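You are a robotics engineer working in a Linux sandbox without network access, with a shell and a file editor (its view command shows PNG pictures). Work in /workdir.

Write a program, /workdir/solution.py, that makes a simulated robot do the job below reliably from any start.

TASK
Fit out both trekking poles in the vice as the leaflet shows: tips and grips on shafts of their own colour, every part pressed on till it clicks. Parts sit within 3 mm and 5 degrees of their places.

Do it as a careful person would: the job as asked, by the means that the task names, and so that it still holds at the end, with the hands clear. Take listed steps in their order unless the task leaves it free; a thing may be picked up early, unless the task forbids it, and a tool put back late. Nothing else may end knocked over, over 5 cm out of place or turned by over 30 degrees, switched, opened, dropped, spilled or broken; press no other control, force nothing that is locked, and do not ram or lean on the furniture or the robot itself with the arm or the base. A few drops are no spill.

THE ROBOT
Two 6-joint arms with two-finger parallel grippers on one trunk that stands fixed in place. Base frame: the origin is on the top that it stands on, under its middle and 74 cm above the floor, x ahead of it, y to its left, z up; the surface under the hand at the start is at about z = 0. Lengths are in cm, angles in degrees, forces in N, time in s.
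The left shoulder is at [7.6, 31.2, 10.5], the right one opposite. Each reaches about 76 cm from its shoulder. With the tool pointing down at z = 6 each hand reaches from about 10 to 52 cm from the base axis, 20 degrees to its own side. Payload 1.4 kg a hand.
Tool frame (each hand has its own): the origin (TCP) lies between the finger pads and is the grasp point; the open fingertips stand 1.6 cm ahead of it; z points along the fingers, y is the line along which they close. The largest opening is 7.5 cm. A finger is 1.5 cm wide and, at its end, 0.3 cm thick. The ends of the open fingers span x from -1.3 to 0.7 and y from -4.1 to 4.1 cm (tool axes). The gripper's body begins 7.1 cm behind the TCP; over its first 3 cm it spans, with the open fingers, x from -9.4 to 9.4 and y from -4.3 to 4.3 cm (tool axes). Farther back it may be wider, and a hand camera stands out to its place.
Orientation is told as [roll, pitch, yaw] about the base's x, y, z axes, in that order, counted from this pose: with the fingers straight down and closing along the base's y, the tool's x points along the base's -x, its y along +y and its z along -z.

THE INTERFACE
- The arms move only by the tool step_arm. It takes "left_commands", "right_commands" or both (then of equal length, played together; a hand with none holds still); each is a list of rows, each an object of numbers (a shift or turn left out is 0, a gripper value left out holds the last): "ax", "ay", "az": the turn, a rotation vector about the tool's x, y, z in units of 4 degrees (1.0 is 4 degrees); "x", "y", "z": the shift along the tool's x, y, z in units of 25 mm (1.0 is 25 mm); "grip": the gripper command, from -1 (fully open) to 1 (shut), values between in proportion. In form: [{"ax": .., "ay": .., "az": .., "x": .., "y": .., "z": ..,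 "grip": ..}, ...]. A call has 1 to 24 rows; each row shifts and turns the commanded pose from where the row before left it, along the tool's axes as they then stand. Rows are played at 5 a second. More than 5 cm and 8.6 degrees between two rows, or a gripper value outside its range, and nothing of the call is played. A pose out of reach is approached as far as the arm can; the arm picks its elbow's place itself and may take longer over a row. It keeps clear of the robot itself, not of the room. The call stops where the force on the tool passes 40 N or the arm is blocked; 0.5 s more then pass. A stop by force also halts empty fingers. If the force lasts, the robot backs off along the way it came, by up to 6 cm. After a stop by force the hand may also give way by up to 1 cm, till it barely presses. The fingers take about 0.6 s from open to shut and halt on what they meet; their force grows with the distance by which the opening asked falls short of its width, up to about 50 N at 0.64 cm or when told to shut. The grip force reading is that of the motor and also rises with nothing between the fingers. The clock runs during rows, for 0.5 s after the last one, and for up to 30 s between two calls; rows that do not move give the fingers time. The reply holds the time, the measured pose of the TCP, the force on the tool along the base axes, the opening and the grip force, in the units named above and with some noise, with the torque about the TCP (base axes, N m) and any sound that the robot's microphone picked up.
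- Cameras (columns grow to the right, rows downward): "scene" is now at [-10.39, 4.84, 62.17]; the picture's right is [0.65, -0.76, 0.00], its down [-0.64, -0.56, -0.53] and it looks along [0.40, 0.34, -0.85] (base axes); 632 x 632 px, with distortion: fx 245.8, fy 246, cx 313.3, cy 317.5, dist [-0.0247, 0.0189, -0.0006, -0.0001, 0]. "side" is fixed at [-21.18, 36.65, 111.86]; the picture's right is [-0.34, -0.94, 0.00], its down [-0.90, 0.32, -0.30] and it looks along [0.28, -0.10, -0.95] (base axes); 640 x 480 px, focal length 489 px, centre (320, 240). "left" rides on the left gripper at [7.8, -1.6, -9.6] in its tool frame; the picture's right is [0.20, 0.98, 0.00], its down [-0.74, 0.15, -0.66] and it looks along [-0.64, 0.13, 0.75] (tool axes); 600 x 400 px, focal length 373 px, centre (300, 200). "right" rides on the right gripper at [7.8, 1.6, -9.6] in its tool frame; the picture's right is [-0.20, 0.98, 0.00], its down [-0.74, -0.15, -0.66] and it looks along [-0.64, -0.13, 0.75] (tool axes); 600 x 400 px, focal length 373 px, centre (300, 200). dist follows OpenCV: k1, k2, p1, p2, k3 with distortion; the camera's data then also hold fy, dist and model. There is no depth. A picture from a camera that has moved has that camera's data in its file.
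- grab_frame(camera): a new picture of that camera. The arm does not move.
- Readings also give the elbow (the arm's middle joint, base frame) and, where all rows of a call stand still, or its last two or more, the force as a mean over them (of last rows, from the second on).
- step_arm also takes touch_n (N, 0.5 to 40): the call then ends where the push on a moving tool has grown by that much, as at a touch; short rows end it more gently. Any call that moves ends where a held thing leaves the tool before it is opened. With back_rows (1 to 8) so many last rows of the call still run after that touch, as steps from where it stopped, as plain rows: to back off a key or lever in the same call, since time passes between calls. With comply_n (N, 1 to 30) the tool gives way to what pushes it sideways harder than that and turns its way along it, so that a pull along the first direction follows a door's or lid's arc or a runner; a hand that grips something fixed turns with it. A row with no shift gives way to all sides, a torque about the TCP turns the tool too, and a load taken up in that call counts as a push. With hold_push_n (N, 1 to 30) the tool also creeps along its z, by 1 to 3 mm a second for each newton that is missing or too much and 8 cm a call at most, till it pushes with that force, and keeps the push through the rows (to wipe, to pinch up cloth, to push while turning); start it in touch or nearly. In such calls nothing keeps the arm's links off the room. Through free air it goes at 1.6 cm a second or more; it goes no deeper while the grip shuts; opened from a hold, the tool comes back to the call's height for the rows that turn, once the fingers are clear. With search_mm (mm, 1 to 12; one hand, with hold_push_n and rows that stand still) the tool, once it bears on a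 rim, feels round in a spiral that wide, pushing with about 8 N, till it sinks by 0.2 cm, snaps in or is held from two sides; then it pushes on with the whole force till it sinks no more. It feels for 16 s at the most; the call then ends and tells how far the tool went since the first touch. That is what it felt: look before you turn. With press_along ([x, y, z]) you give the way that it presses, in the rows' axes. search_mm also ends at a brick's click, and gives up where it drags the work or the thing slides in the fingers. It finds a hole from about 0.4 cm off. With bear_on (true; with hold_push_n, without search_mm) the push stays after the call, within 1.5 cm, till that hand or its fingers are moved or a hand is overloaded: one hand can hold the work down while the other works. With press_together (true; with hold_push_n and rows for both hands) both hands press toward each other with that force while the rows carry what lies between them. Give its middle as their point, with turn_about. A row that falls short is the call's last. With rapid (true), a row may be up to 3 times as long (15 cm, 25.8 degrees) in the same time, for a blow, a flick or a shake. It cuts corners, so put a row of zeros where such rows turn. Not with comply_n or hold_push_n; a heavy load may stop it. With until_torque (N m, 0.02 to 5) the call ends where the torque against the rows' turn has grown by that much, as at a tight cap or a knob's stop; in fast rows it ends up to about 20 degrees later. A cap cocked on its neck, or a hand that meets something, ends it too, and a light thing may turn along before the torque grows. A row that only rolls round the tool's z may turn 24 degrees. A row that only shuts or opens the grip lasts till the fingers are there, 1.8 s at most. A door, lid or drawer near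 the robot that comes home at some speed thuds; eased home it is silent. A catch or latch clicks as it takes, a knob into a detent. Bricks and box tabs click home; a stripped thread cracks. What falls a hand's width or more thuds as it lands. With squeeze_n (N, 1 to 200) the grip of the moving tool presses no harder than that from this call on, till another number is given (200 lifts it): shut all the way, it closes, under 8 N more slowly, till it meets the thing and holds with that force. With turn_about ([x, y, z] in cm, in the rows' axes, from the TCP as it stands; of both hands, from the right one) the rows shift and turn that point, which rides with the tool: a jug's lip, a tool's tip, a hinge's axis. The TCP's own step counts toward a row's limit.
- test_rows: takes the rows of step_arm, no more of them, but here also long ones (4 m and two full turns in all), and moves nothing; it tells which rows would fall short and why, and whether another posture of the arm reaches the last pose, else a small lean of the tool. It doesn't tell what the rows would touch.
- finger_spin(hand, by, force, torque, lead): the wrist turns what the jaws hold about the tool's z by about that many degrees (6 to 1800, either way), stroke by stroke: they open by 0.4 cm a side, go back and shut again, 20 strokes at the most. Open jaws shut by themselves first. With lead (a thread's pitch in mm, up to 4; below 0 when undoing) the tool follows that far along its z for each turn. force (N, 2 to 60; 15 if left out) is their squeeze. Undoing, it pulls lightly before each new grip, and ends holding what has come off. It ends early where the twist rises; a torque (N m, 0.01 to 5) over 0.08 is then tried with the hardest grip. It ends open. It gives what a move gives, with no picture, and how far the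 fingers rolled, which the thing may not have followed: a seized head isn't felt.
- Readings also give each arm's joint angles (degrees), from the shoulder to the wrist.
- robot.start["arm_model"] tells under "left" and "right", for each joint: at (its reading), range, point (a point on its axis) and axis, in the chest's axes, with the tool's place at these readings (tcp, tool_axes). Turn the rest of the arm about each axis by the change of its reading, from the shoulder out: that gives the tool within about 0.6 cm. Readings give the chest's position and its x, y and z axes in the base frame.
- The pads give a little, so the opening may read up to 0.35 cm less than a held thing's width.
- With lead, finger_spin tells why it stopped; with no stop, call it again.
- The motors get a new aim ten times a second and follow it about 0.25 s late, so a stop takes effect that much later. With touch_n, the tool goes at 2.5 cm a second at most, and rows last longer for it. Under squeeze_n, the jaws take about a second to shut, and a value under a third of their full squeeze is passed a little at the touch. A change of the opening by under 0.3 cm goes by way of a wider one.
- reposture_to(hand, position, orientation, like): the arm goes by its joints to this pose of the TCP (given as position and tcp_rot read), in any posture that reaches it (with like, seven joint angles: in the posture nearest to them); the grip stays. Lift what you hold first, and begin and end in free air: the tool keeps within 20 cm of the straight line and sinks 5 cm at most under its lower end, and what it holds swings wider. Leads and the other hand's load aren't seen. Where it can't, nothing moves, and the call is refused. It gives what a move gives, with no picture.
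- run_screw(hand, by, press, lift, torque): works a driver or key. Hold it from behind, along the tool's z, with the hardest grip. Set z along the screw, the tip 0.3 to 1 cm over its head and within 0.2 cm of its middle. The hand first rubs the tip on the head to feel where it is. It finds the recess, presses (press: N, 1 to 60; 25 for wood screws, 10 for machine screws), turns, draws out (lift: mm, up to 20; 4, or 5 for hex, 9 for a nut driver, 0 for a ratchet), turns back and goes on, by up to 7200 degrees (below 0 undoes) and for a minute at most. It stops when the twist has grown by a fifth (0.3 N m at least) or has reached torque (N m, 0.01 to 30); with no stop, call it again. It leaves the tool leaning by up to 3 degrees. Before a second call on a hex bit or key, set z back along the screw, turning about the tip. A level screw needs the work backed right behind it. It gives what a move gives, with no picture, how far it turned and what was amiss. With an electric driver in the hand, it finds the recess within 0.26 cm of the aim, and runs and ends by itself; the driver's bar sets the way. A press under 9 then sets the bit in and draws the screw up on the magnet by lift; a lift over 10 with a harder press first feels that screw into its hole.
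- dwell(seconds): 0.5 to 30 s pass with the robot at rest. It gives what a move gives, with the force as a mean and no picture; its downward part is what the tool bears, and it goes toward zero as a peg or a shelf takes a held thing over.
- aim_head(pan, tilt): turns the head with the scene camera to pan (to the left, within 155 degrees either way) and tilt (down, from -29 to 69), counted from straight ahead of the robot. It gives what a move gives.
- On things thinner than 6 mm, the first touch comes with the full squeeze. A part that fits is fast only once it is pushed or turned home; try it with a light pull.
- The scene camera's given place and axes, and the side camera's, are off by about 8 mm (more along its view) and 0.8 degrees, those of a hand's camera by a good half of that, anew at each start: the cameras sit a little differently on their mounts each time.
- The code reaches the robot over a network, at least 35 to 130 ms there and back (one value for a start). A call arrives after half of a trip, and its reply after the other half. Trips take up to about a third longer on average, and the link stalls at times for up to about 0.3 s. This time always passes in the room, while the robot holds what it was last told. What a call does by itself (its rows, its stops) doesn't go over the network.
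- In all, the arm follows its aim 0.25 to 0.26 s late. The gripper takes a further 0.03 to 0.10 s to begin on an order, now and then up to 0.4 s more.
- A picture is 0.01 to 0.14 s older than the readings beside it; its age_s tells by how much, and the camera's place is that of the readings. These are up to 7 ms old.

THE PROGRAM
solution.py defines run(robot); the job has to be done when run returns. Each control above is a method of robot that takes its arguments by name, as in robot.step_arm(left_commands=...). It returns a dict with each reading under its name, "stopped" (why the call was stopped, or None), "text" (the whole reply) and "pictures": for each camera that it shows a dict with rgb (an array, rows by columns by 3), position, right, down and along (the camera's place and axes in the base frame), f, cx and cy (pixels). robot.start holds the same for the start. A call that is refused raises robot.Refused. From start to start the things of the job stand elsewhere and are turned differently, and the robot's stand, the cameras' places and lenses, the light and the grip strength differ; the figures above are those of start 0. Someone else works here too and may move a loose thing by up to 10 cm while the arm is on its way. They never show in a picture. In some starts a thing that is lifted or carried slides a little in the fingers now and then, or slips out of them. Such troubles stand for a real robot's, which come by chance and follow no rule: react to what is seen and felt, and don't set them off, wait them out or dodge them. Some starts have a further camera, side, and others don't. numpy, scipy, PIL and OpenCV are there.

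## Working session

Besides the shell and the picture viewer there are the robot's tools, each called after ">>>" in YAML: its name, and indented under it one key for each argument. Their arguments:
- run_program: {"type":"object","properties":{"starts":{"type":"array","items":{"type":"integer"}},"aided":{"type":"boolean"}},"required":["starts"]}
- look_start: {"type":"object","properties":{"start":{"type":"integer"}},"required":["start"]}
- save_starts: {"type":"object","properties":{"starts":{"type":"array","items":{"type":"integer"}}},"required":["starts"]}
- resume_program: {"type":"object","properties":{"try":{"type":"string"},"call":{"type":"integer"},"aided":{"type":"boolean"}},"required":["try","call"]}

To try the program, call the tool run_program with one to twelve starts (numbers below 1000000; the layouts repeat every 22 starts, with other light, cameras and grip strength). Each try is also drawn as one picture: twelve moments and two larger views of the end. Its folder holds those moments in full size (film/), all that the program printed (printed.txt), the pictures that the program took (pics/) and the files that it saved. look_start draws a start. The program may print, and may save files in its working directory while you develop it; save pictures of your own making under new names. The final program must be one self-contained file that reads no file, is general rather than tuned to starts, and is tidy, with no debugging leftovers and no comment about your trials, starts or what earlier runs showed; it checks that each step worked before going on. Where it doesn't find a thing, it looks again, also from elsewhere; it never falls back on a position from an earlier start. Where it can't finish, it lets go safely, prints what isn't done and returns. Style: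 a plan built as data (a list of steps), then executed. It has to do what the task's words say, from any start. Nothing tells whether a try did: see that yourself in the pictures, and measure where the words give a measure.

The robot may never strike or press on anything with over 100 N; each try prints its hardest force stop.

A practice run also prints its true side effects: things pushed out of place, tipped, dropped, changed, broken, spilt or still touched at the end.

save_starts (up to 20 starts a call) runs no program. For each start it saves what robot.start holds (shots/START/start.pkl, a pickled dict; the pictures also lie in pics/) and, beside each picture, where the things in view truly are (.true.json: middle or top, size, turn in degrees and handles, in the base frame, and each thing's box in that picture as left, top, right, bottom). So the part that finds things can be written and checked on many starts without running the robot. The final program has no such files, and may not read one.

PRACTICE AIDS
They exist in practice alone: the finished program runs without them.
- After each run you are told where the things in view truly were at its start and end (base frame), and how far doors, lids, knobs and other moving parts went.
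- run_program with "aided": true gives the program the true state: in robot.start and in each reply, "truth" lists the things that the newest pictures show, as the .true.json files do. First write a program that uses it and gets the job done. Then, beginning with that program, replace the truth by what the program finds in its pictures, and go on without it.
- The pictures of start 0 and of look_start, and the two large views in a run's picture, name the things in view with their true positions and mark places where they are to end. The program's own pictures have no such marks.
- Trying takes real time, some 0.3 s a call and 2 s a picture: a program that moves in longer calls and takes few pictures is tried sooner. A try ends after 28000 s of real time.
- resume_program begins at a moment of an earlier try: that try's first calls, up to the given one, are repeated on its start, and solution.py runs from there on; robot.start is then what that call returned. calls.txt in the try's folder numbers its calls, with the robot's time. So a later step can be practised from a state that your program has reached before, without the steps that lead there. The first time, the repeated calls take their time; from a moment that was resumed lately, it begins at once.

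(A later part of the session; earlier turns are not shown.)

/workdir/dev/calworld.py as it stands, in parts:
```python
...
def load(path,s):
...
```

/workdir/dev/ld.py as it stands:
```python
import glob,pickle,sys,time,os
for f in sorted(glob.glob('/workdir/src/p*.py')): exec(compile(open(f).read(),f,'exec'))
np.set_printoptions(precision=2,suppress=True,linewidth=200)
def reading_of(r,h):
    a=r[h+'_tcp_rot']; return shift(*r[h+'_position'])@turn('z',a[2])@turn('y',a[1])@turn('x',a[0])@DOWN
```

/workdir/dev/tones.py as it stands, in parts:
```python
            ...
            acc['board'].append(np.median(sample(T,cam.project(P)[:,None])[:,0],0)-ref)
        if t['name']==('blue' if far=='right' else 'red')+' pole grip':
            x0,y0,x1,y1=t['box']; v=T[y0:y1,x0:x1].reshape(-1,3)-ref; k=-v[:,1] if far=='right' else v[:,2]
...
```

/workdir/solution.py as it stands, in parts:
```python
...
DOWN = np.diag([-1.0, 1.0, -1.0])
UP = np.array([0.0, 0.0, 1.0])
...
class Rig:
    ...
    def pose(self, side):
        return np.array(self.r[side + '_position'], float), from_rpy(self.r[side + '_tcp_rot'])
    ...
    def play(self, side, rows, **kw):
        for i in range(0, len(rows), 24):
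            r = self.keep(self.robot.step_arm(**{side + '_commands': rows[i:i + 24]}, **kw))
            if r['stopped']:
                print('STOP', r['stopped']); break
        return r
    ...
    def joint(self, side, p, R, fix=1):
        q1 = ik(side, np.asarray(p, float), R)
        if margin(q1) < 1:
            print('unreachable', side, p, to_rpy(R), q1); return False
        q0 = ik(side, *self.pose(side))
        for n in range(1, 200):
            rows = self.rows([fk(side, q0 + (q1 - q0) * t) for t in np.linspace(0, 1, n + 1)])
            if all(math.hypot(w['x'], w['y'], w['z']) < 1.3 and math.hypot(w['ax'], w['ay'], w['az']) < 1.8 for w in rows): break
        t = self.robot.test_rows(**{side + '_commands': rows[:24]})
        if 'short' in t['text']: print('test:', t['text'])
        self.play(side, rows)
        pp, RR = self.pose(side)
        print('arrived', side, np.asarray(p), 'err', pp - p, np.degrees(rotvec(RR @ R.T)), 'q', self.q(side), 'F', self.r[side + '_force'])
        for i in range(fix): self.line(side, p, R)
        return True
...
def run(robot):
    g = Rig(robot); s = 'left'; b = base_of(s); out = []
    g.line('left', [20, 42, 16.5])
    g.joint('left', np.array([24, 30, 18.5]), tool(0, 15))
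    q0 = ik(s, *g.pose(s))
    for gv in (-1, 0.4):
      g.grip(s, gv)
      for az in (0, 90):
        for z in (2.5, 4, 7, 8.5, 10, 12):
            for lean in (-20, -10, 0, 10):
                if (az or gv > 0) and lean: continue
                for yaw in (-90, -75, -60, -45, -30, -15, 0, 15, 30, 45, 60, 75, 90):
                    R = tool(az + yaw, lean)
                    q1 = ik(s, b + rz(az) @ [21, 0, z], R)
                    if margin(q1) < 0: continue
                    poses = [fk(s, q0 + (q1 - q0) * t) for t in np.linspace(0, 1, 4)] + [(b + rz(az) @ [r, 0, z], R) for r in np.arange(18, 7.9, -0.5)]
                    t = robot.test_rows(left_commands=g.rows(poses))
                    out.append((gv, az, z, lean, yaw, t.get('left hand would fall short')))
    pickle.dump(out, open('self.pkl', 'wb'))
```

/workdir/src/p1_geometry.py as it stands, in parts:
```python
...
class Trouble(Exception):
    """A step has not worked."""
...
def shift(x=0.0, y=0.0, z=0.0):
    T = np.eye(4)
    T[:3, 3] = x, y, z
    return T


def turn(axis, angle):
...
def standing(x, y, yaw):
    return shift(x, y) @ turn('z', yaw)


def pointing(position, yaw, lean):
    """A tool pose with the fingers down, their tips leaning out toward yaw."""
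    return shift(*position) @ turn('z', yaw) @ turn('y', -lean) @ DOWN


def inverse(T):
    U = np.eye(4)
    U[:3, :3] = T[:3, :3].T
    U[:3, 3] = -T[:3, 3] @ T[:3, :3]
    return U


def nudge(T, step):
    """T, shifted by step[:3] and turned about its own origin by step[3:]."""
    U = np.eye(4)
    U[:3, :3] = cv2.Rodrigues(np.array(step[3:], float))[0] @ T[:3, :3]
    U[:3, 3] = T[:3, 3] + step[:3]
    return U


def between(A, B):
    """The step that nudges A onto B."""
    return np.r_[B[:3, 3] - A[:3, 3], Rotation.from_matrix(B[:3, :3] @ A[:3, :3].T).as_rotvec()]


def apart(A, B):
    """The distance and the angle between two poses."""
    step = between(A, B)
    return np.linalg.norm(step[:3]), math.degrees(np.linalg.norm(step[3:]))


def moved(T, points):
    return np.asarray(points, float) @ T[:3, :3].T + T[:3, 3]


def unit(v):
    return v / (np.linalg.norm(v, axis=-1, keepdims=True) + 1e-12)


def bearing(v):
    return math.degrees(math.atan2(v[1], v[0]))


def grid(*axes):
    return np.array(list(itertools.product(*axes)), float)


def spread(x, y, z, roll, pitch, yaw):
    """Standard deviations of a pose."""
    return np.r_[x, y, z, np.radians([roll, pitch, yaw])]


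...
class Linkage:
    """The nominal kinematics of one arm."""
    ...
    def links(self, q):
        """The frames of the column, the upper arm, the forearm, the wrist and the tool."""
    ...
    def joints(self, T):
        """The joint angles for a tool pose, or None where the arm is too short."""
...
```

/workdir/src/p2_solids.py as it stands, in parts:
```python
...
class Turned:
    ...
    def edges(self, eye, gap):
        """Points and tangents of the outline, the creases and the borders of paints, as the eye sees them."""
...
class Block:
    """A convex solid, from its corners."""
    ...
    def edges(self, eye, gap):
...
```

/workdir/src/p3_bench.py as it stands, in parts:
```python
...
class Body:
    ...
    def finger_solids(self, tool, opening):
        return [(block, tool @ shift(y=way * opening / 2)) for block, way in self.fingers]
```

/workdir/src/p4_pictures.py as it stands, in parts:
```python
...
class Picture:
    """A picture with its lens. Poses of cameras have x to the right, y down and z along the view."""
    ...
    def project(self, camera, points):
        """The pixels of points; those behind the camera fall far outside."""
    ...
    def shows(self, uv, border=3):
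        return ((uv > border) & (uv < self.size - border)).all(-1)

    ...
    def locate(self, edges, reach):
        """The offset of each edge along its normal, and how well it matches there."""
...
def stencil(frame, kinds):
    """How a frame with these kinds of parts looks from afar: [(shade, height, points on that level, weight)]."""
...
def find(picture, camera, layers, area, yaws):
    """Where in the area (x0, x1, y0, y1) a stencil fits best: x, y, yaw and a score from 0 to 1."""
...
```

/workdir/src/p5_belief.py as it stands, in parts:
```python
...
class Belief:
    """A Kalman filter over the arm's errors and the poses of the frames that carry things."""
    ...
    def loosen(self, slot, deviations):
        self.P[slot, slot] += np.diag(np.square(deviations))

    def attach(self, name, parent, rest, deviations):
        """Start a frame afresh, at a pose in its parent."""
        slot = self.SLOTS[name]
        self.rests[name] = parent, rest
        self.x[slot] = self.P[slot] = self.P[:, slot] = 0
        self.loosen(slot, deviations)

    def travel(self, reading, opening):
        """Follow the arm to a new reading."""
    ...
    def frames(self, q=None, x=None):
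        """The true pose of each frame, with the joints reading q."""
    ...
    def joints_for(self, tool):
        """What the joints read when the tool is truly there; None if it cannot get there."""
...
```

```bash
cd /workdir; cat > dev/t_belief.py <<'E'
exec(open('dev/ld.py').read())
lay=pickle.load(open('dev/layouts.pkl','rb'))
for s in map(int,sys.argv[1:]):
    log=pickle.load(open(f'runs/006_start{s}/log.pkl','rb')); st=pickle.load(open(f'shots/{s}/start.pkl','rb'))
    P=Picture(st['pictures']['scene'])
    v=find(P,P.given,stencil('vice',()),(5,40,-45,45),np.arange(-30,31,1.5)); h='left' if v[1]>0 else 'right'
    res={'vice':v,'leaflet':find(P,P.given,stencil('leaflet',()),(28,56,v[1]-25,v[1]+25),np.arange(-30,31,2))}
    for c,sg in (('red',1),('blue',-1)): res[c]=find(P,P.given,stencil(c,PEGS),(-5,40,*sorted((v[1]+sg*18,v[1]+sg*50))),np.arange(-60,61,4))
    mount=inverse(reading_of(st,h))@Picture(st['pictures'][h]).given
    B=Belief(Linkage(h),reading_of(st,h),mount)
    for k,r in res.items(): B.attach(k,'base',standing(*r[:3]),spread(1.5,1.5,0,0,0,2 if k=='vice' else 5))
    L=[e for e in log if e['cam']==h]; near,far=('red','blue') if h=='left' else ('blue','red')
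    F=[e for e in L if e['tag']=='finger']; V=[e for e in L if e['tag']=='vice']; Bd=[e for e in L if e['tag']=='board']
    isnear=lambda e: abs(e['r'][h+'_position'][1])>30
    seq=[(e,'tool') for e in F]+[(e,'vice') for e in V[3:5]]+[(e,near) for e in Bd if isnear(e)][:4]+[(e,'vice') for e in V[5::3]]+[(e,far) for e in Bd if not isnear(e)][:4]+[(e,near) for e in Bd if isnear(e)][4:7]+[(e,'vice') for e in V[6::3]]+[(e,far) for e in Bd if not isnear(e)][4:]
    for e,fr in seq:
        t=time.time(); pic=Picture(e['pic']); B.travel(pic.given@inverse(mount),e['r'][h+'_gripper_width'])
        a=B.frames(); m=B.fit(pic,fr); b=B.frames()
        if fr=='tool': d=B.x[B.SLOTS['camera']]
        else: d=between(a['tool'],a[fr]@inverse(b[fr])@b['tool'])
        print(s,f'{fr:5s}',np.r_[d[:3],np.degrees(d[3:])],f"{np.mean(list(m.values())) if m else 0:.2f} {time.time()-t:.1f}s",{str(k)[-9:]:round(v,1) for k,v in m.items() if v<.5})
    print(B.x[:14],[B.frames()[k][:2,3] for k in ('vice','red','blue')],lay[s]['red'],lay[s]['blue'])
E
export OMP_NUM_THREADS=1; python3 dev/t_belief.py 7 2
```

```text
7 tool  [-0.22  0.05  0.5  -0.19 -0.04  0.03] 0.64 0.3s {'0': np.float64(0.0)}
7 tool  [-0.2   0.04  0.51 -0.21 -0.08 -0.01] 0.64 0.2s {'0': np.float64(0.0)}
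7 tool  [-0.2   0.04  0.5  -0.24 -0.07 -0.03] 0.53 0.2s {'0': np.float64(0.0), '1': np.float64(0.4)}
7 tool  [-0.2   0.04  0.5  -0.24 -0.07 -0.03] 0.00 0.1s {}
7 tool  [-0.2   0.03  0.5  -0.25 -0.1  -0.05] 0.73 0.2s {'0': np.float64(0.1)}
7 vice  [-0.14  0.6   0.05  1.99  3.58  0.2 ] 0.77 1.2s {}
7 vice  [ 0.04 -0.04  0.02  0.1   0.18 -0.08] 0.69 0.2s {'vice': np.float64(0.5)}
7 blue  [-0.17  1.52 -0.15  1.34  0.72 -2.35] 0.74 0.6s {'blue foot': np.float64(0.3)}
7 blue  [-0.   -0.04  0.04  0.06  0.09 -0.12] 0.75 0.3s {'blue foot': np.float64(0.3)}
7 blue  [ 0.01 -0.04  0.03  0.09 -0.03 -0.01] 0.77 0.3s {'blue foot': np.float64(0.4)}
7 blue  [-0.01 -0.04  0.02  0.01  0.17 -0.07] 0.74 0.2s {'blue foot': np.float64(0.3)}
7 vice  [-0.05 -0.05 -0.04  0.15  0.09 -0.07] 0.73 0.2s {}
7 vice  [-0.1  -0.09 -0.02 -0.06  0.18 -0.03] 0.73 0.3s {}
7 vice  [0. 0. 0. 0. 0. 0.] 0.00 0.3s {}
7 vice  [-0.05 -0.15 -0.12 -0.42  0.28  0.03] 0.63 0.3s {}
7 red   [-0.36 -0.28  0.04  0.13 -0.08  0.52] 0.83 0.5s {}
7 red   [-0.   -0.03 -0.09 -0.18  0.08  0.14] 0.79 0.3s {'red tip': np.float64(0.4)}
7 red   [-0.1  -0.01 -0.03 -0.12  0.17  0.2 ] 0.76 0.3s {'red grip': np.float64(0.3)}
7 red   [ 0.03  0.07 -0.    0.06 -0.18 -0.04] 0.76 0.3s {'red tip': np.float64(0.5)}
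7 blue  [-0.09  0.04  0.04  0.17  0.04 -0.1 ] 0.71 0.3s {'blue foot': np.float64(0.3)}
7 blue  [ 0.02 -0.1   0.02 -0.11 -0.06 -0.16] 0.77 0.3s {'blue foot': np.float64(0.4)}
7 blue  [0.04 0.05 0.01 0.14 0.13 0.19] 0.72 0.3s {'blue foot': np.float64(0.2)}
7 vice  [ 0.03  0.04 -0.02  0.15 -0.11 -0.1 ] 0.70 0.2s {}
7 vice  [-0.06 -0.02 -0.01 -0.02  0.07  0.12] 0.71 0.3s {}
7 vice  [-0.04 -0.05 -0.01 -0.06  0.13 -0.02] 0.69 0.3s {}
7 vice  [-0.03 -0.06 -0.   -0.05  0.01  0.08] 0.71 0.2s {}
7 red   [-0.06  0.08 -0.02  0.03 -0.02  0.18] 0.82 0.3s {}
[ 0.05  0.06  0.46  5.81 -1.46  1.24  0.14  0.11  1.05  0.7  -0.83  2.75 -0.12 -0.25] [array([ 15.72, -16.8 ]), array([25.98, 11.13]), array([ 11.41, -50.02])] [ 26.2  10.9 -17. ] [ 11.3 -50.  -20. ]
2 tool  [ 0.17  0.31 -0.49 -0.13  0.05 -0.03] 0.92 0.3s {}
2 tool  [ 0.17  0.32 -0.49 -0.13  0.04  0.04] 0.90 0.2s {}
2 tool  [ 0.17  0.33 -0.48 -0.14  0.05  0.07] 0.82 0.2s {}
2 tool  [ 0.17  0.33 -0.48 -0.14  0.05  0.07] 0.00 0.2s {}
2 tool  [ 0.19  0.33 -0.52 -0.1   0.08  0.09] 0.93 0.2s {}
2 vice  [ 0.67 -1.49  0.12  0.72 -2.81 -1.66] 0.75 1.4s {}
2 vice  [-0.01  0.03  0.    0.07 -0.01 -0.02] 0.73 0.1s {}
2 red   [ 0.94 -1.08 -0.15 -0.65 -0.34  1.92] 0.72 0.6s {}
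2 red   [-0.11 -0.03 -0.03 -0.07  0.13  0.28] 0.75 0.4s {'red tip': np.float64(0.5)}
2 red   [-0.01  0.04  0.01  0.06  0.01 -0.17] 0.73 0.3s {}
2 red   [ 0.12 -0.06 -0.05  0.02 -0.1   0.01] 0.71 0.3s {'red tip': np.float64(0.4)}
2 vice  [-0.02  0.01  0.01  0.15 -0.05 -0.33] 0.74 0.2s {}
2 vice  [-0.01 -0.05  0.01  0.01  0.04  0.01] 0.75 0.3s {}
2 vice  [-0.05 -0.01 -0.01  0.    0.1  -0.06] 0.80 0.2s {}
2 vice  [-0.01 -0.02  0.01 -0.02 -0.02 -0.06] 0.82 0.2s {}
2 blue  [ 1.25 -0.45 -0.01 -0.01  0.1  -3.64] 0.83 0.5s {'blue foot': np.float64(0.5)}
2 blue  [ 0.24  0.02 -0.02  0.04 -0.24  0.5 ] 0.84 0.2s {'blue foot': np.float64(0.5)}
2 blue  [-0.12  0.05 -0.04 -0.13  0.22 -0.09] 0.88 0.3s {}
2 blue  [ 0.13  0.03 -0.04  0.13 -0.27  0.28] 0.84 0.3s {}
2 red   [ 0.03 -0.02  0.   -0.07 -0.02 -0.12] 0.73 0.3s {}
2 red   [-0.12  0.04  0.    0.03  0.16  0.19] 0.74 0.3s {'red tip': np.float64(0.5)}
2 red   [ 0.09  0.01 -0.   -0.01 -0.14 -0.14] 0.74 0.2s {}
2 vice  [-0.02  0.02  0.02  0.07 -0.04 -0.12] 0.80 0.2s {}
2 vice  [-0.03 -0.08  0.   -0.07  0.09 -0.08] 0.73 0.3s {}
2 vice  [0.01 0.06 0.01 0.08 0.02 0.04] 0.79 0.3s {}
2 vice  [-0.06 -0.04  0.02 -0.07  0.04 -0.03] 0.79 0.2s {}
2 blue  [-0.02 -0.02  0.01 -0.1   0.02 -0.09] 0.84 0.3s {}
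2 blue  [ 0.03  0.01 -0.03  0.09 -0.07  0.06] 0.84 0.3s {}
2 blue  [ 0.05  0.02  0.    0.   -0.03  0.11] 0.87 0.3s {}
[ 0.02  0.59 -0.17 -0.31  0.89 -0.4   0.08  0.04  0.55  0.   -1.51  0.46 -0.77 -0.15] [array([16.27, 22.39]), array([ 7.84, 50.92]), array([21.69, -8.04])] [ 7.7 51.6 23. ] [21.3 -7.5 -1. ]
```

```bash
cd /workdir; export OMP_NUM_THREADS=1; cat > dev/t_crop.py <<'E'
exec(open('dev/ld.py').read())
crops=[]
for s in (2,7,8,16):
    log=pickle.load(open(f'runs/006_start{s}/log.pkl','rb'))
    for e in log:
        if e['tag']!='board': continue
        P=Picture(e['pic'])
        for t in e['truth']:
            if t['name']=='mud basket':
                uv=P.project(P.given,[t['centre']])[0]; d=np.linalg.norm(P.given[:3,3]-t['centre'])
                if P.shows(uv,70): crops.append((d,e['pic']['rgb'][int(uv[1])-65:int(uv[1])+65,int(uv[0])-65:int(uv[0])+65][::-1,::-1]))
crops.sort(key=lambda c:c[0]); print(len(crops),[round(c[0]) for c in crops])
ims=[cv2.resize((255*(c[1]/255.)**.55).astype(np.uint8),(390,390),interpolation=cv2.INTER_CUBIC) for c in crops[:8]]
cv2.imwrite('dev/m0.png',np.vstack([np.hstack(ims[:4]),np.hstack(ims[4:8])])[...,::-1])
E
python3 dev/t_crop.py
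```

```text
60 [27, 27, 28, 28, 28, 28, 28, 28, 28, 29, 29, 29, 29, 29, 29, 29, 29, 29, 29, 29, 29, 29, 29, 29, 29, 29, 29, 29, 30, 30, 30, 30, 30, 30, 31, 32, 34, 34, 34, 35, 35, 35, 35, 35, 36, 36, 36, 36, 36, 36, 36, 36, 37, 37, 37, 38, 38, 38, 38, 39]
```

View /workdir/dev/m0.png

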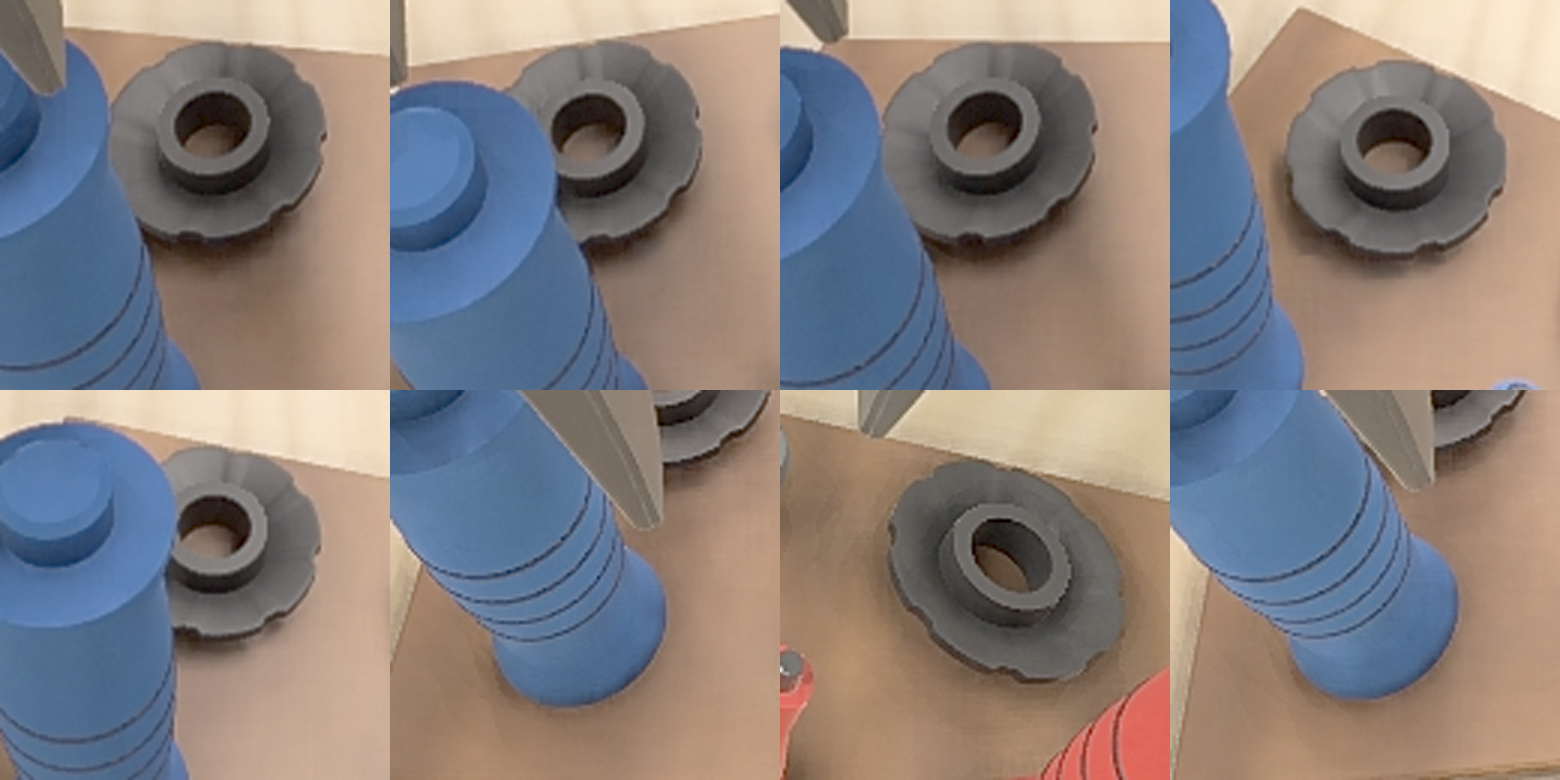

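```bash
cd /workdir/src; cat > p6_arm.py <<'E'


# ---------------------------------------------------------------- moving the arm

class Arm:
    """One arm, steered in true poses."""

    def __init__(self, robot, side):
        self.robot, self.side, self.reply = robot, side, robot.start
        self.linkage = Linkage(side)
        self.mount = inverse(self.reading()) @ Picture(robot.start['pictures'][side]).given
        self.belief = Belief(self.linkage, self.reading(), self.mount)
        self.load = None

    def read(self, name):
        return self.reply[f'{self.side}_{name}']

    def reading(self):
        roll, pitch, yaw = self.read('tcp_rot')
        return shift(*self.read('position')) @ turn('z', yaw) @ turn('y', pitch) @ turn('x', roll) @ DOWN

    def photo(self):
        picture = Picture(self.robot.grab_frame(camera=self.side)['pictures'][self.side])
        self.belief.travel(picture.given @ inverse(self.mount), self.read('gripper_width'))
        return picture

    def play(self, rows, **options):
        self.reply = self.robot.step_arm(**{self.side + '_commands': rows}, **options)
        self.belief.travel(self.reading(), self.read('gripper_width'))
        return self.reply['stopped']

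    def rows(self, path):
        """The rows that lead through a list of joint angles."""
        poses = [self.linkage.links(q)[-1] for q in path]
        steps = [between(shift(), inverse(a) @ b) / spread(2.5, 2.5, 2.5, 4, 4, 4) for a, b in zip(poses, poses[1:])]
        return [dict(zip(('x', 'y', 'z', 'ax', 'ay', 'az'), map(float, step))) for step in steps]

    def sweep(self, q0, q1, pace):
        """Joint angles evenly from q0 to q1, at most pace cm or twice as many degrees apart."""
        poses = [self.linkage.links(q)[-1] for q in np.linspace(q0, q1, 7)]
        distance, angle = np.max([apart(a, b) for a, b in zip(poses, poses[1:])], 0) * 6
        return np.linspace(q0, q1, math.ceil(max(distance, angle / 2, 1e-3) / pace) + 1)

    def glide(self, goal, pace=2.4, **options):
        """Move the joints to the goal, starting and ending gently."""
        start = self.belief.q
        count = len(self.sweep(start, goal, pace))
        stops = np.linspace(start, goal, math.ceil(count / 23) + 1)
        for a, b in zip(stops, stops[1:]):
            shares = (1 - np.cos(np.linspace(0, math.pi, math.ceil(count / (len(stops) - 1)) + 2))) / 2
            stopped = self.play(self.rows([a + (b - a) * s for s in shares]), **options)
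            if stopped:
                raise Trouble(f'the arm was stopped: {stopped}')

    def line(self, tool, pace):
        """Joint angles along a straight line to a true pose."""
        start = self.belief.pose('tool')
        distance, angle = apart(start, tool)
        shares = np.linspace(0, 1, min(24, math.ceil(max(distance, angle / 2, 1e-3) / pace)) + 1)
        path = [self.belief.joints_for(nudge(start, between(start, tool) * s)) for s in shares[1:]]
        if any(q is None for q in path):
            raise Trouble('a pose is out of reach')
        return [self.belief.q] + path

    def slide(self, tool, pace=0.8):
        stopped = self.play(self.rows(self.line(tool, pace)))
        if stopped:
            raise Trouble(f'the arm was stopped: {stopped}')

    def open_to(self, width):
        self.play([{'grip': float(np.clip(1 - width / 3.75, -1, 1))}])

    def obstacles(self, but=()):
        """Points on everything that the arm must keep off."""
        frames, belief = self.belief.frames(), self.belief
        return np.concatenate([moved(frames[thing.frame] @ thing.at, thing.shape.cloud)
                               for name, thing in belief.things.items()
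                               if name not in but and thing.frame in frames and (thing.frame != 'part' or not self.load)])

    def room(self, q, cloud, opening=None):
        """The least gap between a cloud of points and the arm with what it holds."""
        if q is None:
            return -99
        body, frames = self.belief.body, self.belief.frames(q)
        tool = frames['tool']
        solids = body.finger_solids(tool, opening or self.belief.opening) + [(block, tool) for block in body.hand]
        solids += [(self.load, frames['part'])] if self.load else []
        near = np.r_[cloud[np.linalg.norm(cloud - tool[:3, 3], axis=1) < 22], moved(frames['column'], body.column.cloud)]
        gaps = [block.gap(moved(inverse(T), near)).min() for block, T in solids]
        return min(gaps + [getattr(body, n).gap(moved(inverse(frames[n]), cloud)).min() for n in ('upper', 'fore')])

    def raised(self, q, height):
        """Joint angles with the tool over the same spot, at least so high, leaning as little as it can."""
        tool = self.linkage.links(q)[-1]
        if tool[2, 3] >= height:
            return q
        out = tool[:2, 3] - self.linkage.base[:2]
        spot = np.r_[self.linkage.base[:2] + unit(out) * max(np.linalg.norm(out), 13), height]
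        tilt = math.degrees(math.asin(-tool[2, 0]))
        for lean in np.arange(tilt, 70, 3):
            lifted = self.linkage.joints(pointing(spot, bearing(-tool[:3, 0]), lean))
            if self.linkage.leeway(lifted) > 3:
                return lifted
        return q

    def route(self, start, goal):
        """The stops of a way from start to goal that keeps off everything, as low as that allows."""
        cloud, best = self.obstacles(), (-np.inf, None)
        need = min(2.5, self.room(start, cloud) - 0.2, self.room(goal, cloud) - 0.2)
        for height in (0, 13, 16, 19, 22, 25, 28, 31):
            stops = [start, self.raised(start, height), self.raised(goal, height), goal]
            gaps = [self.room(q, cloud) - want for a, b, want in zip(stops, stops[1:], (need, 2.5 if height else need, need))
                    if a is not b for q in self.sweep(a, b, 1.5)]
            if min(gaps) > best[0]:
                best = min(gaps), stops
            if min(gaps) >= 0:
                break
        if best[0] < -1.5:
            raise Trouble('there is no clear way')
        return best[1]

    def travel(self, goal):
        if goal is None:
            raise Trouble('a pose is out of reach')
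        stops = self.route(self.belief.q, goal)
        for a, b in zip(stops, stops[1:]):
            if a is not b:
                self.glide(b)

    def allowed(self, *path):
        """Whether the robot would follow these joint angles, coming from high above."""
        stops = [self.belief.q, self.raised(self.belief.q, 22), self.raised(path[0], 22), path[0]]
        way = [q for a, b, n in zip(stops, stops[1:], (4, 9, 4)) for q in np.linspace(a, b, n, endpoint=False)]
        reply = self.robot.test_rows(**{self.side + '_commands': self.rows(way + list(path))})
        return 'short' not in reply['text']
E
cat > p7_job.py <<'E'


# ---------------------------------------------------------------- the job

@dataclass
class Kind:
    """How a kind of part is held and where it goes."""
    stub: str      # the stub whose pile it joins
    entry: float   # the height of what it goes over
    seat: float    # the height of its foot once it is home
    hold: float    # how far above its foot the pads take it
    width: float   # its width there


KINDS = {'tip': Kind('thin', 7.5, 5.7, 2.0, 1.6), 'basket': Kind('thin', 12.9, 6.8, 1.8, 2.5),
         'foot': Kind('thin', 12.9, 10.4, 2.3, 2.5), 'grip': Kind('thick', 7.5, 5.7, 5.8, 3.15),
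         'cap': Kind('thick', 17.6, 16.7, 1.15, 3.5)}
PAD = shift(0.25, 0, -0.9)


def holding(kind, lean):
    """The tool's pose in the frame of a part that it holds."""
    return pointing((0, 0, KINDS[kind].hold), 0, lean) @ PAD


class Fitter:
    def __init__(self, robot):
        self.robot = robot
        scene = Picture(robot.start['pictures']['scene'])
        *vice, score = find(scene, scene.given, stencil('vice', ()), (5, 40, -45, 45), np.arange(-30, 31, 1.5))
        self.arm = Arm(robot, 'left' if vice[1] > 0 else 'right')
        self.belief = self.arm.belief
        self.belief.attach('vice', 'base', standing(*vice), spread(1.5, 1.5, 0, 0, 0, 2))
        y = vice[1]
        for name, area in (('leaflet', (28, 56, y - 25, y + 25)), ('red', (-5, 40, y + 18, y + 50)), ('blue', (-5, 40, y - 50, y - 18))):
            *place, score = find(scene, scene.given, stencil(name, PEGS), area, np.arange(-60, 61, 4))
            self.belief.attach(name, 'base', standing(*place), spread(1.5, 1.5, 0, 0, 0, 5))

    def look(self, *frames):
        picture = self.arm.photo()
        return [self.belief.fit(picture, frame) for frame in frames]

    def facing(self, point):
        return bearing(point - self.arm.linkage.base)

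    def viewpoint(self, target, lowest):
        """Joint angles from which the hand camera sees a point well, with the fingers well clear."""
        arm, cloud, found = self.arm, self.arm.obstacles(), []
        out = target - arm.linkage.base
        for z, lean, back, twist in grid(lowest + np.array([0, 2, 4, 7, 10]), (0, 10, 20, 30), (3, 6, 9, 13, 18), (0, 20)):
            spot = np.r_[target[:2] - unit(out[:2]) * min(back, np.hypot(*out[:2]) - 11), z]
            q = self.belief.joints_for(pointing(spot, bearing(out) + twist * arm.linkage.sign, lean))
            if arm.linkage.leeway(q) > 3:
                seen = moved(inverse(self.belief.frames(q)['camera']), target)
                found.append((np.linalg.norm(seen) + 40 * np.linalg.norm(seen[:2] / seen[2]), q))
        for _, q in sorted(found, key=lambda f: f[0]):
            if arm.room(q, cloud) > 3 and arm.allowed(q):
                return q
        raise Trouble('there is no place to look from')

    def begin(self):
        arm = self.arm
        reading = arm.reading()
        arm.glide(arm.raised(self.belief.q, 17))
        spot = arm.linkage.base + unit((reading[:3, 3] - arm.linkage.base) * (1, 1, 0)) * 15 + 18 * UP
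        arm.glide(arm.linkage.joints(pointing(spot, self.facing(spot), 12)))
        vice = self.belief.pose('vice')
        along = np.clip(moved(inverse(vice), arm.linkage.base)[1], -13, 13) - 7 * arm.linkage.sign
        arm.travel(self.viewpoint(moved(vice, (0, along, 4)), 13))
        for width in (5, 2.5, 7.5):
            arm.open_to(width)
            self.look('tool')
        self.look('vice')

    def place_pose(self, part, height, yaw, in_hand):
        colour, kind = part.split()
        stub = self.belief.pose(f'{colour} {KINDS[kind].stub} stub')[:3, 3]
        return shift(*stub[:2], height) @ turn('z', yaw) @ in_hand

    def pile(self, part):
        colour, kind = part.split()
        stub = KINDS[kind].stub
        return [f'{colour} {stub} stub'] + [f'{colour} {k}' for k in KINDS
                                            if KINDS[k].stub == stub and self.belief.things[f'{colour} {k}'].frame == 'vice']

    def ranked(self, poses, cloud, opening):
        """The cost and the joint angles of tool poses, if the arm gets there with room to spare."""
        path = [self.belief.joints_for(T) for T in poses]
        leeway = min(map(self.arm.linkage.leeway, path))
        if leeway < 2:
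            return np.inf, path
        room = min(self.arm.room(q, cloud, opening) for q in path)
        return np.inf if room < 0.3 else 10 * max(0, 2 - room) ** 2 + max(0, 6 - leeway), path

    def choose(self, part):
        """The lean of the hand, its yaw at the board and its yaw at the vice."""
        colour, kind = part.split()
        arm, spec = self.arm, KINDS[kind]
        source = self.belief.pose(part)[:3, 3]
        target = self.belief.pose(f'{colour} {spec.stub} stub')[:3, 3]
        around_source, around_target = arm.obstacles([part, f'{colour} board']), arm.obstacles([part] + self.pile(part))
        options = []
        for lean in range(-5, 36, 5):
            hand, takes, puts = holding(kind, lean), [], []
            for twist in range(-80, 81, 10):
                yaw = self.facing(source) + twist
                cost, path = self.ranked([shift(*source + up * UP) @ turn('z', yaw) @ hand for up in (3, 0)], around_source, spec.width + 2)
                takes.append((cost + abs(twist) / 20, yaw, path))
                yaw = self.facing(target) + twist
                cost, path = self.ranked([self.place_pose(part, z, yaw, hand) for z in (spec.entry + 1.5, spec.seat - 0.5)], around_target, spec.width + 2)
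                puts.append((cost + abs(twist) / 20, yaw, path))
            takes, puts = (sorted((o for o in found if o[0] < np.inf), key=lambda o: o[0]) for found in (takes, puts))
            if takes and puts:
                options.append((takes[0][0] + puts[0][0] + abs(lean) / 3, lean, takes, puts))
        for cost, lean, takes, puts in sorted(options, key=lambda o: o[0]):
            take, put = (next((yaw for _, yaw, path in found[:5] if arm.allowed(*path)), None) for found in (takes, puts))
            if take is not None and put is not None:
                return lean, take, put
        raise Trouble('the hand cannot get at it')

    def steer(self, goal, frames, within, tries=4):
        """Go to a pose that the pictures keep correcting."""
        for _ in range(tries):
            self.arm.slide(goal())
            self.look(*frames)
            distance, angle = apart(self.belief.pose('tool'), goal())
            if distance < within and angle < 10 * within:
                return

    def pick(self, part):
        colour, kind = part.split()
        arm, belief, spec = self.arm, self.belief, KINDS[kind]
        thing = belief.things[part]
        arm.travel(self.viewpoint((belief.pose(part)[:3, 3] + belief.pose(colour)[:3, 3]) / 2, 17))
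        self.look(colour)
        lean, take, put = self.choose(part)
        grasp = lambda up: shift(*belief.pose(part)[:3, 3] + up * UP) @ turn('z', take) @ holding(kind, lean)
        arm.open_to(spec.width + (4 if kind == 'grip' else 2))
        above = 3 if kind == 'grip' else thing.shape.top - spec.hold + 1.5
        arm.travel(belief.joints_for(grasp(above)))
        self.look(colour)
        self.steer(lambda: grasp(1), [colour], 0.2)
        self.steer(lambda: grasp(0), [colour], 0.1)
        in_hand = inverse(belief.pose('tool')) @ shift(*belief.pose(part)[:3, 3]) @ turn('z', take)
        arm.open_to(0)
        in_hand[1, 3] = 0
        belief.attach('part', 'tool', in_hand, spread(0.15, 0.05, 0.15, 1, 2, 0))
        thing.frame, thing.at = 'part', shift()
        arm.load = Block('robot', thing.shape.cloud)
        arm.slide(shift(z=3) @ belief.pose('tool'), 0.5)
        belief.loosen(belief.SLOTS[colour], spread(0.2, 0.2, 0, 0, 0, 1))
        self.look('part', colour)
        return put
E
cd /workdir; cat > dev/dbg.py <<'E'


# ================= dev harness
import pickle, time
np.set_printoptions(precision=2, suppress=True, linewidth=200)
LOG = open('log.txt', 'w'); SHOTS = []; TRUTH = {}; KEEP = True
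def log(*a):
    print(*a, file=LOG); LOG.flush()
class Spy:
    def __init__(s, robot): s._r = robot; s.start = robot.start; s.Refused = robot.Refused; s.n = 0
    def __getattr__(s, name):
        def call(**kw):
            r = getattr(s._r, name)(**kw); s.n += 1
            if r.get('truth'): TRUTH['all'] = r['truth']
            if name == 'step_arm':
                h = 'left' if 'left_commands' in kw else 'right'; rows = kw[h + '_commands']
                opt = {k: v for k, v in kw.items() if 'commands' not in k}
                extra = {k: v for k, v in r.items() if not k.startswith(('left_', 'right_', 'chest', 'head', 'left j', 'right j')) and k not in ('text', 'truth', 'pictures', 'clock') and v}
                log(f"  #{s.n} t={r['clock']:.0f} {len(rows)} rows", opt or '', 'grip %.2f' % rows[0]['grip'] if 'grip' in rows[0] else '', np.array(r[h + '_position']), 'F', np.array(r[h + '_force']), 'w', r[h + '_gripper_width'], r[h + '_finger_force'], extra or '')
            elif name == 'test_rows':
                if 'short' in r['text']: log('  refused:', r['text'][-150:])
            return r
        return call
def wrap_method(cls, name, after=None):
    old = getattr(cls, name)
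    def new(self, *a, **k):
        if after is None: log(name, *[x for x in a if isinstance(x, (str, int, float))])
        try: out = old(self, *a, **k)
        except Trouble as t:
            log('TROUBLE in', name, t); raise
        if after: after(self, out, *a, **k)
        return out
    setattr(cls, name, new)
_fit = Belief.fit
def fit(self, picture, frame, *a, **k):
    f0 = self.frames(); m = _fit(self, picture, frame, *a, **k); f1 = self.frames()
    if frame == 'tool': d = self.x[self.SLOTS['camera']]
    elif frame == 'part': d = between(inverse(f0['tool']) @ f0['part'], inverse(f1['tool']) @ f1['part'])
    else: d = between(f0['tool'], f0[frame] @ inverse(f1[frame]) @ f1['tool'])
    e = self.edges(picture, frame)
    good = np.zeros(0, bool)
    if len(e['uv']):
        off, q = picture.locate(e, 2); good = (q > .3) & (abs(off) < 1.8)
    if not SHOTS or SHOTS[-1]['id'] is not picture.given:
        SHOTS.append(dict(id=picture.given, jpg=picture.jpg, shot=picture.meta, marks=[], truth=TRUTH.get('all'), opening=self.opening, things={n: (t.frame, t.at) for n, t in self.things.items()}))
    SHOTS[-1]['marks'].append((frame, e['uv'], good)); SHOTS[-1]['frames'] = f1
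    log(f'    pic{len(SHOTS) - 1} {frame:5s}', np.r_[d[:3], np.degrees(d[3:])], f"{'ok' if m else 'FAILED'} {good.mean() if len(good) else 0:.2f} n={len(good)}", {str(k): round(float(v), 1) for k, v in m.items() if v < .45} or '')
    return m
Belief.fit = fit
_pinit = Picture.__init__
def pinit(self, shot):
    _pinit(self, shot); self.jpg = cv2.imencode('.png', shot['rgb'])[1]; self.meta = {k: v for k, v in shot.items() if k != 'rgb'}
Picture.__init__ = pinit
def true_near(name, p):
    c = [t for t in TRUTH.get('all') or () if name in t['name']]
    return min(c, key=lambda t: np.linalg.norm(np.array(t['centre']) - p)) if c else None
def report(f, part):
    T = f.belief.pose(part); p = moved(T, f.belief.things[part].shape.middle); kind = part.split()[1]
    t = true_near({'grip': 'pole grip'}.get(kind, kind), p)
    log('    BELIEF', part, p, 'foot %.2f' % T[2, 3], 'tilt %.1f' % math.degrees(math.acos(min(1, T[2, 2]))), 'TRUE', t and (t['centre'], t['tilt'], t['foot_top_z']))
def dump():
    pickle.dump(SHOTS, open('shots.pkl', 'wb'))
wrap_method(Fitter, 'choose', lambda s, out, part: log('choose', part, np.array(out), 'twists', out[1] - s.facing(s.belief.pose(part)[:3, 3])))
for n in ('begin', 'pick', 'viewpoint'): wrap_method(Fitter, n)
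wrap_method(Arm, 'route', lambda s, out, *a: log('route', [round(s.linkage.links(q)[-1][2, 3], 1) for q in out]))
E
cat > dev/y1.py <<'E'

def run(robot):
    robot = Spy(robot)
    try:
        f = Fitter(robot); arm, B = f.arm, f.belief
        f.begin()
        for kind in ('tip', 'basket', 'foot', 'grip', 'cap'):
            part = 'blue ' + kind; spec = KINDS[kind]
            yaw = f.pick(part); report(f, part)
            goal = lambda z: f.place_pose(part, z, yaw, inverse(B.pose('part')) @ B.pose('tool'))
            arm.travel(B.joints_for(goal(spec.entry + 1.5)))
            B.loosen(B.SLOTS['part'], spread(0.1, 0.02, 0.1, 0.5, 2, 0))
            f.look('part', 'vice'); report(f, part)
            f.steer(lambda: goal(spec.entry + 0.3), ['part', 'vice'], 0.08); report(f, part)
            if kind == 'basket':
                f.steer(lambda: goal(9.5), ['part', 'vice'], 0.08); report(f, part)
            z = B.pose('part')[2, 3]
            for i in range(14):
                T = shift(z=-0.3) @ B.pose('tool')
                stop = arm.play(arm.rows(arm.line(T, 0.15)) + [{}, {}])
                B.loosen(B.SLOTS['part'], spread(0.05, 0.02, 0.05, 0.5, 1, 0))
                f.look('part', 'vice'); report(f, part)
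                if stop or 'click' in arm.reply['text'] or arm.read('force')[2] > 30: break
            log(arm.reply['text'])
            arm.open_to(spec.width + 2)
            T = B.pose('part'); B.attach('part', 'vice', inverse(B.pose('vice')) @ T, spread(0.1, 0.1, 0.3, 1, 1, 0)); arm.load = None
            f.look('vice', 'part'); report(f, part)
            arm.slide(shift(z=min(2.5, 15 - B.pose('tool')[2, 3]) if kind != 'cap' else 1.5) @ B.pose('tool'))
            f.look('vice', 'part'); report(f, part)
            th = B.things[part]; th.frame, th.at = 'vice', inverse(B.pose('vice')) @ B.pose('part')
            if kind == 'tip':
                top = B.pose(part)[2, 3]; KINDS['basket'].entry = KINDS['foot'].entry = top + 7.16
            if kind == 'grip': KINDS['cap'].entry = B.pose(part)[2, 3] + 11.9
    except Trouble as t:
        print('trouble', t)
    finally:
        dump()
E
cat src/p*.py dev/dbg.py dev/y1.py > solution.py
cat > dev/ov.py <<'E'
import sys,pickle,numpy as np,cv2
S=pickle.load(open(sys.argv[1]+'/shots.pkl','rb')); idx=eval(sys.argv[2]); cols=int(sys.argv[3]); w=int(sys.argv[4]); marks=len(sys.argv)<6
ims=[]
for i in idx:
    if i>=len(S): break
    s=S[i]; im=cv2.imdecode(s['jpg'],1)
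    im=cv2.resize(im,None,fx=2,fy=2,interpolation=cv2.INTER_CUBIC)
    if marks:
      for fr,uv,good in s['marks']:
        for (u,v),g in zip(uv,good): cv2.circle(im,(int(u*32-8),int(v*32-8)),24,(0,255,0) if g else (255,0,255),-1,cv2.LINE_AA,4)
    im=cv2.resize(np.ascontiguousarray(im[::-1,::-1]),(w,w*2//3),interpolation=cv2.INTER_AREA)
    cv2.putText(im,f"{i}",(4,16),0,0.6,(255,255,0),2); ims.append(im)
while len(ims)%cols: ims.append(ims[0]*0)
cv2.imwrite('/workdir/dev/m0.png',np.vstack([np.hstack(ims[i:i+cols]) for i in range(0,len(ims),cols)])[...,::-1])
E
```

```text
(no output)
```

>>> run_program:
  starts: [2]
  aided: true

```text
start 2: the program ran to its end; ended at 353 s after 286 calls; force stops 0; side effects: none; picture: runs/011_start2/film.png
truly, at the start (base frame, cm): red pole tip middle [8.0, 48.5, 4.6], turned -67.0 degrees; mud basket middle [10.7, 56.1, 1.8], turned -67.0 degrees; rubber foot middle [4.7, 53.6, 2.8], turned -67.0 degrees; red pole grip middle [13.9, 51.0, 7.0], turned -67.0 degrees; grip cap middle [1.6, 48.5, 2.0], turned -67.0 degrees; blue pole tip middle [20.3, -4.5, 4.6], turned -91.0 degrees; mud basket middle [25.8, -10.6, 1.8], turned -91.0 degrees; rubber foot middle [19.3, -10.5, 2.8], turned -91.0 degrees; blue pole grip middle [26.8, -4.6, 7.0], turned -91.0 degrees; grip cap middle [14.5, -6.9, 2.0], turned -91.0 degrees; leaflet middle [42.8, 31.8, 13.3], turned -97.0 degrees; right peg board middle [21.3, -7.5, 1.3], turned -91.0 degrees; left peg board middle [7.7, 51.6, 1.3], turned -67.0 degrees
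truly, at the end (base frame, cm): red pole tip middle [8.0, 48.5, 4.6], turned -67.0 degrees; mud basket middle [10.7, 56.1, 1.8], turned -67.0 degrees; rubber foot middle [4.7, 53.6, 2.8], turned -67.0 degrees; red pole grip middle [13.9, 51.0, 7.0], turned -67.0 degrees; grip cap middle [1.6, 48.5, 2.0], turned -67.0 degrees; blue pole tip middle [16.1, 18.4, 9.4], turned 9.0 degrees; mud basket middle [16.0, 18.5, 7.8], turned -56.0 degrees; rubber foot middle [16.1, 18.4, 12.4], turned -68.0 degrees; blue pole grip middle [16.0, 9.5, 10.5], turned -96.0 degrees; grip cap middle [16.0, 9.5, 16.5], turned -78.0 degrees; right peg board middle [21.3, -7.5, 1.3], turned -91.0 degrees; leaflet middle [42.8, 31.8, 13.3], turned -97.0 degrees
```

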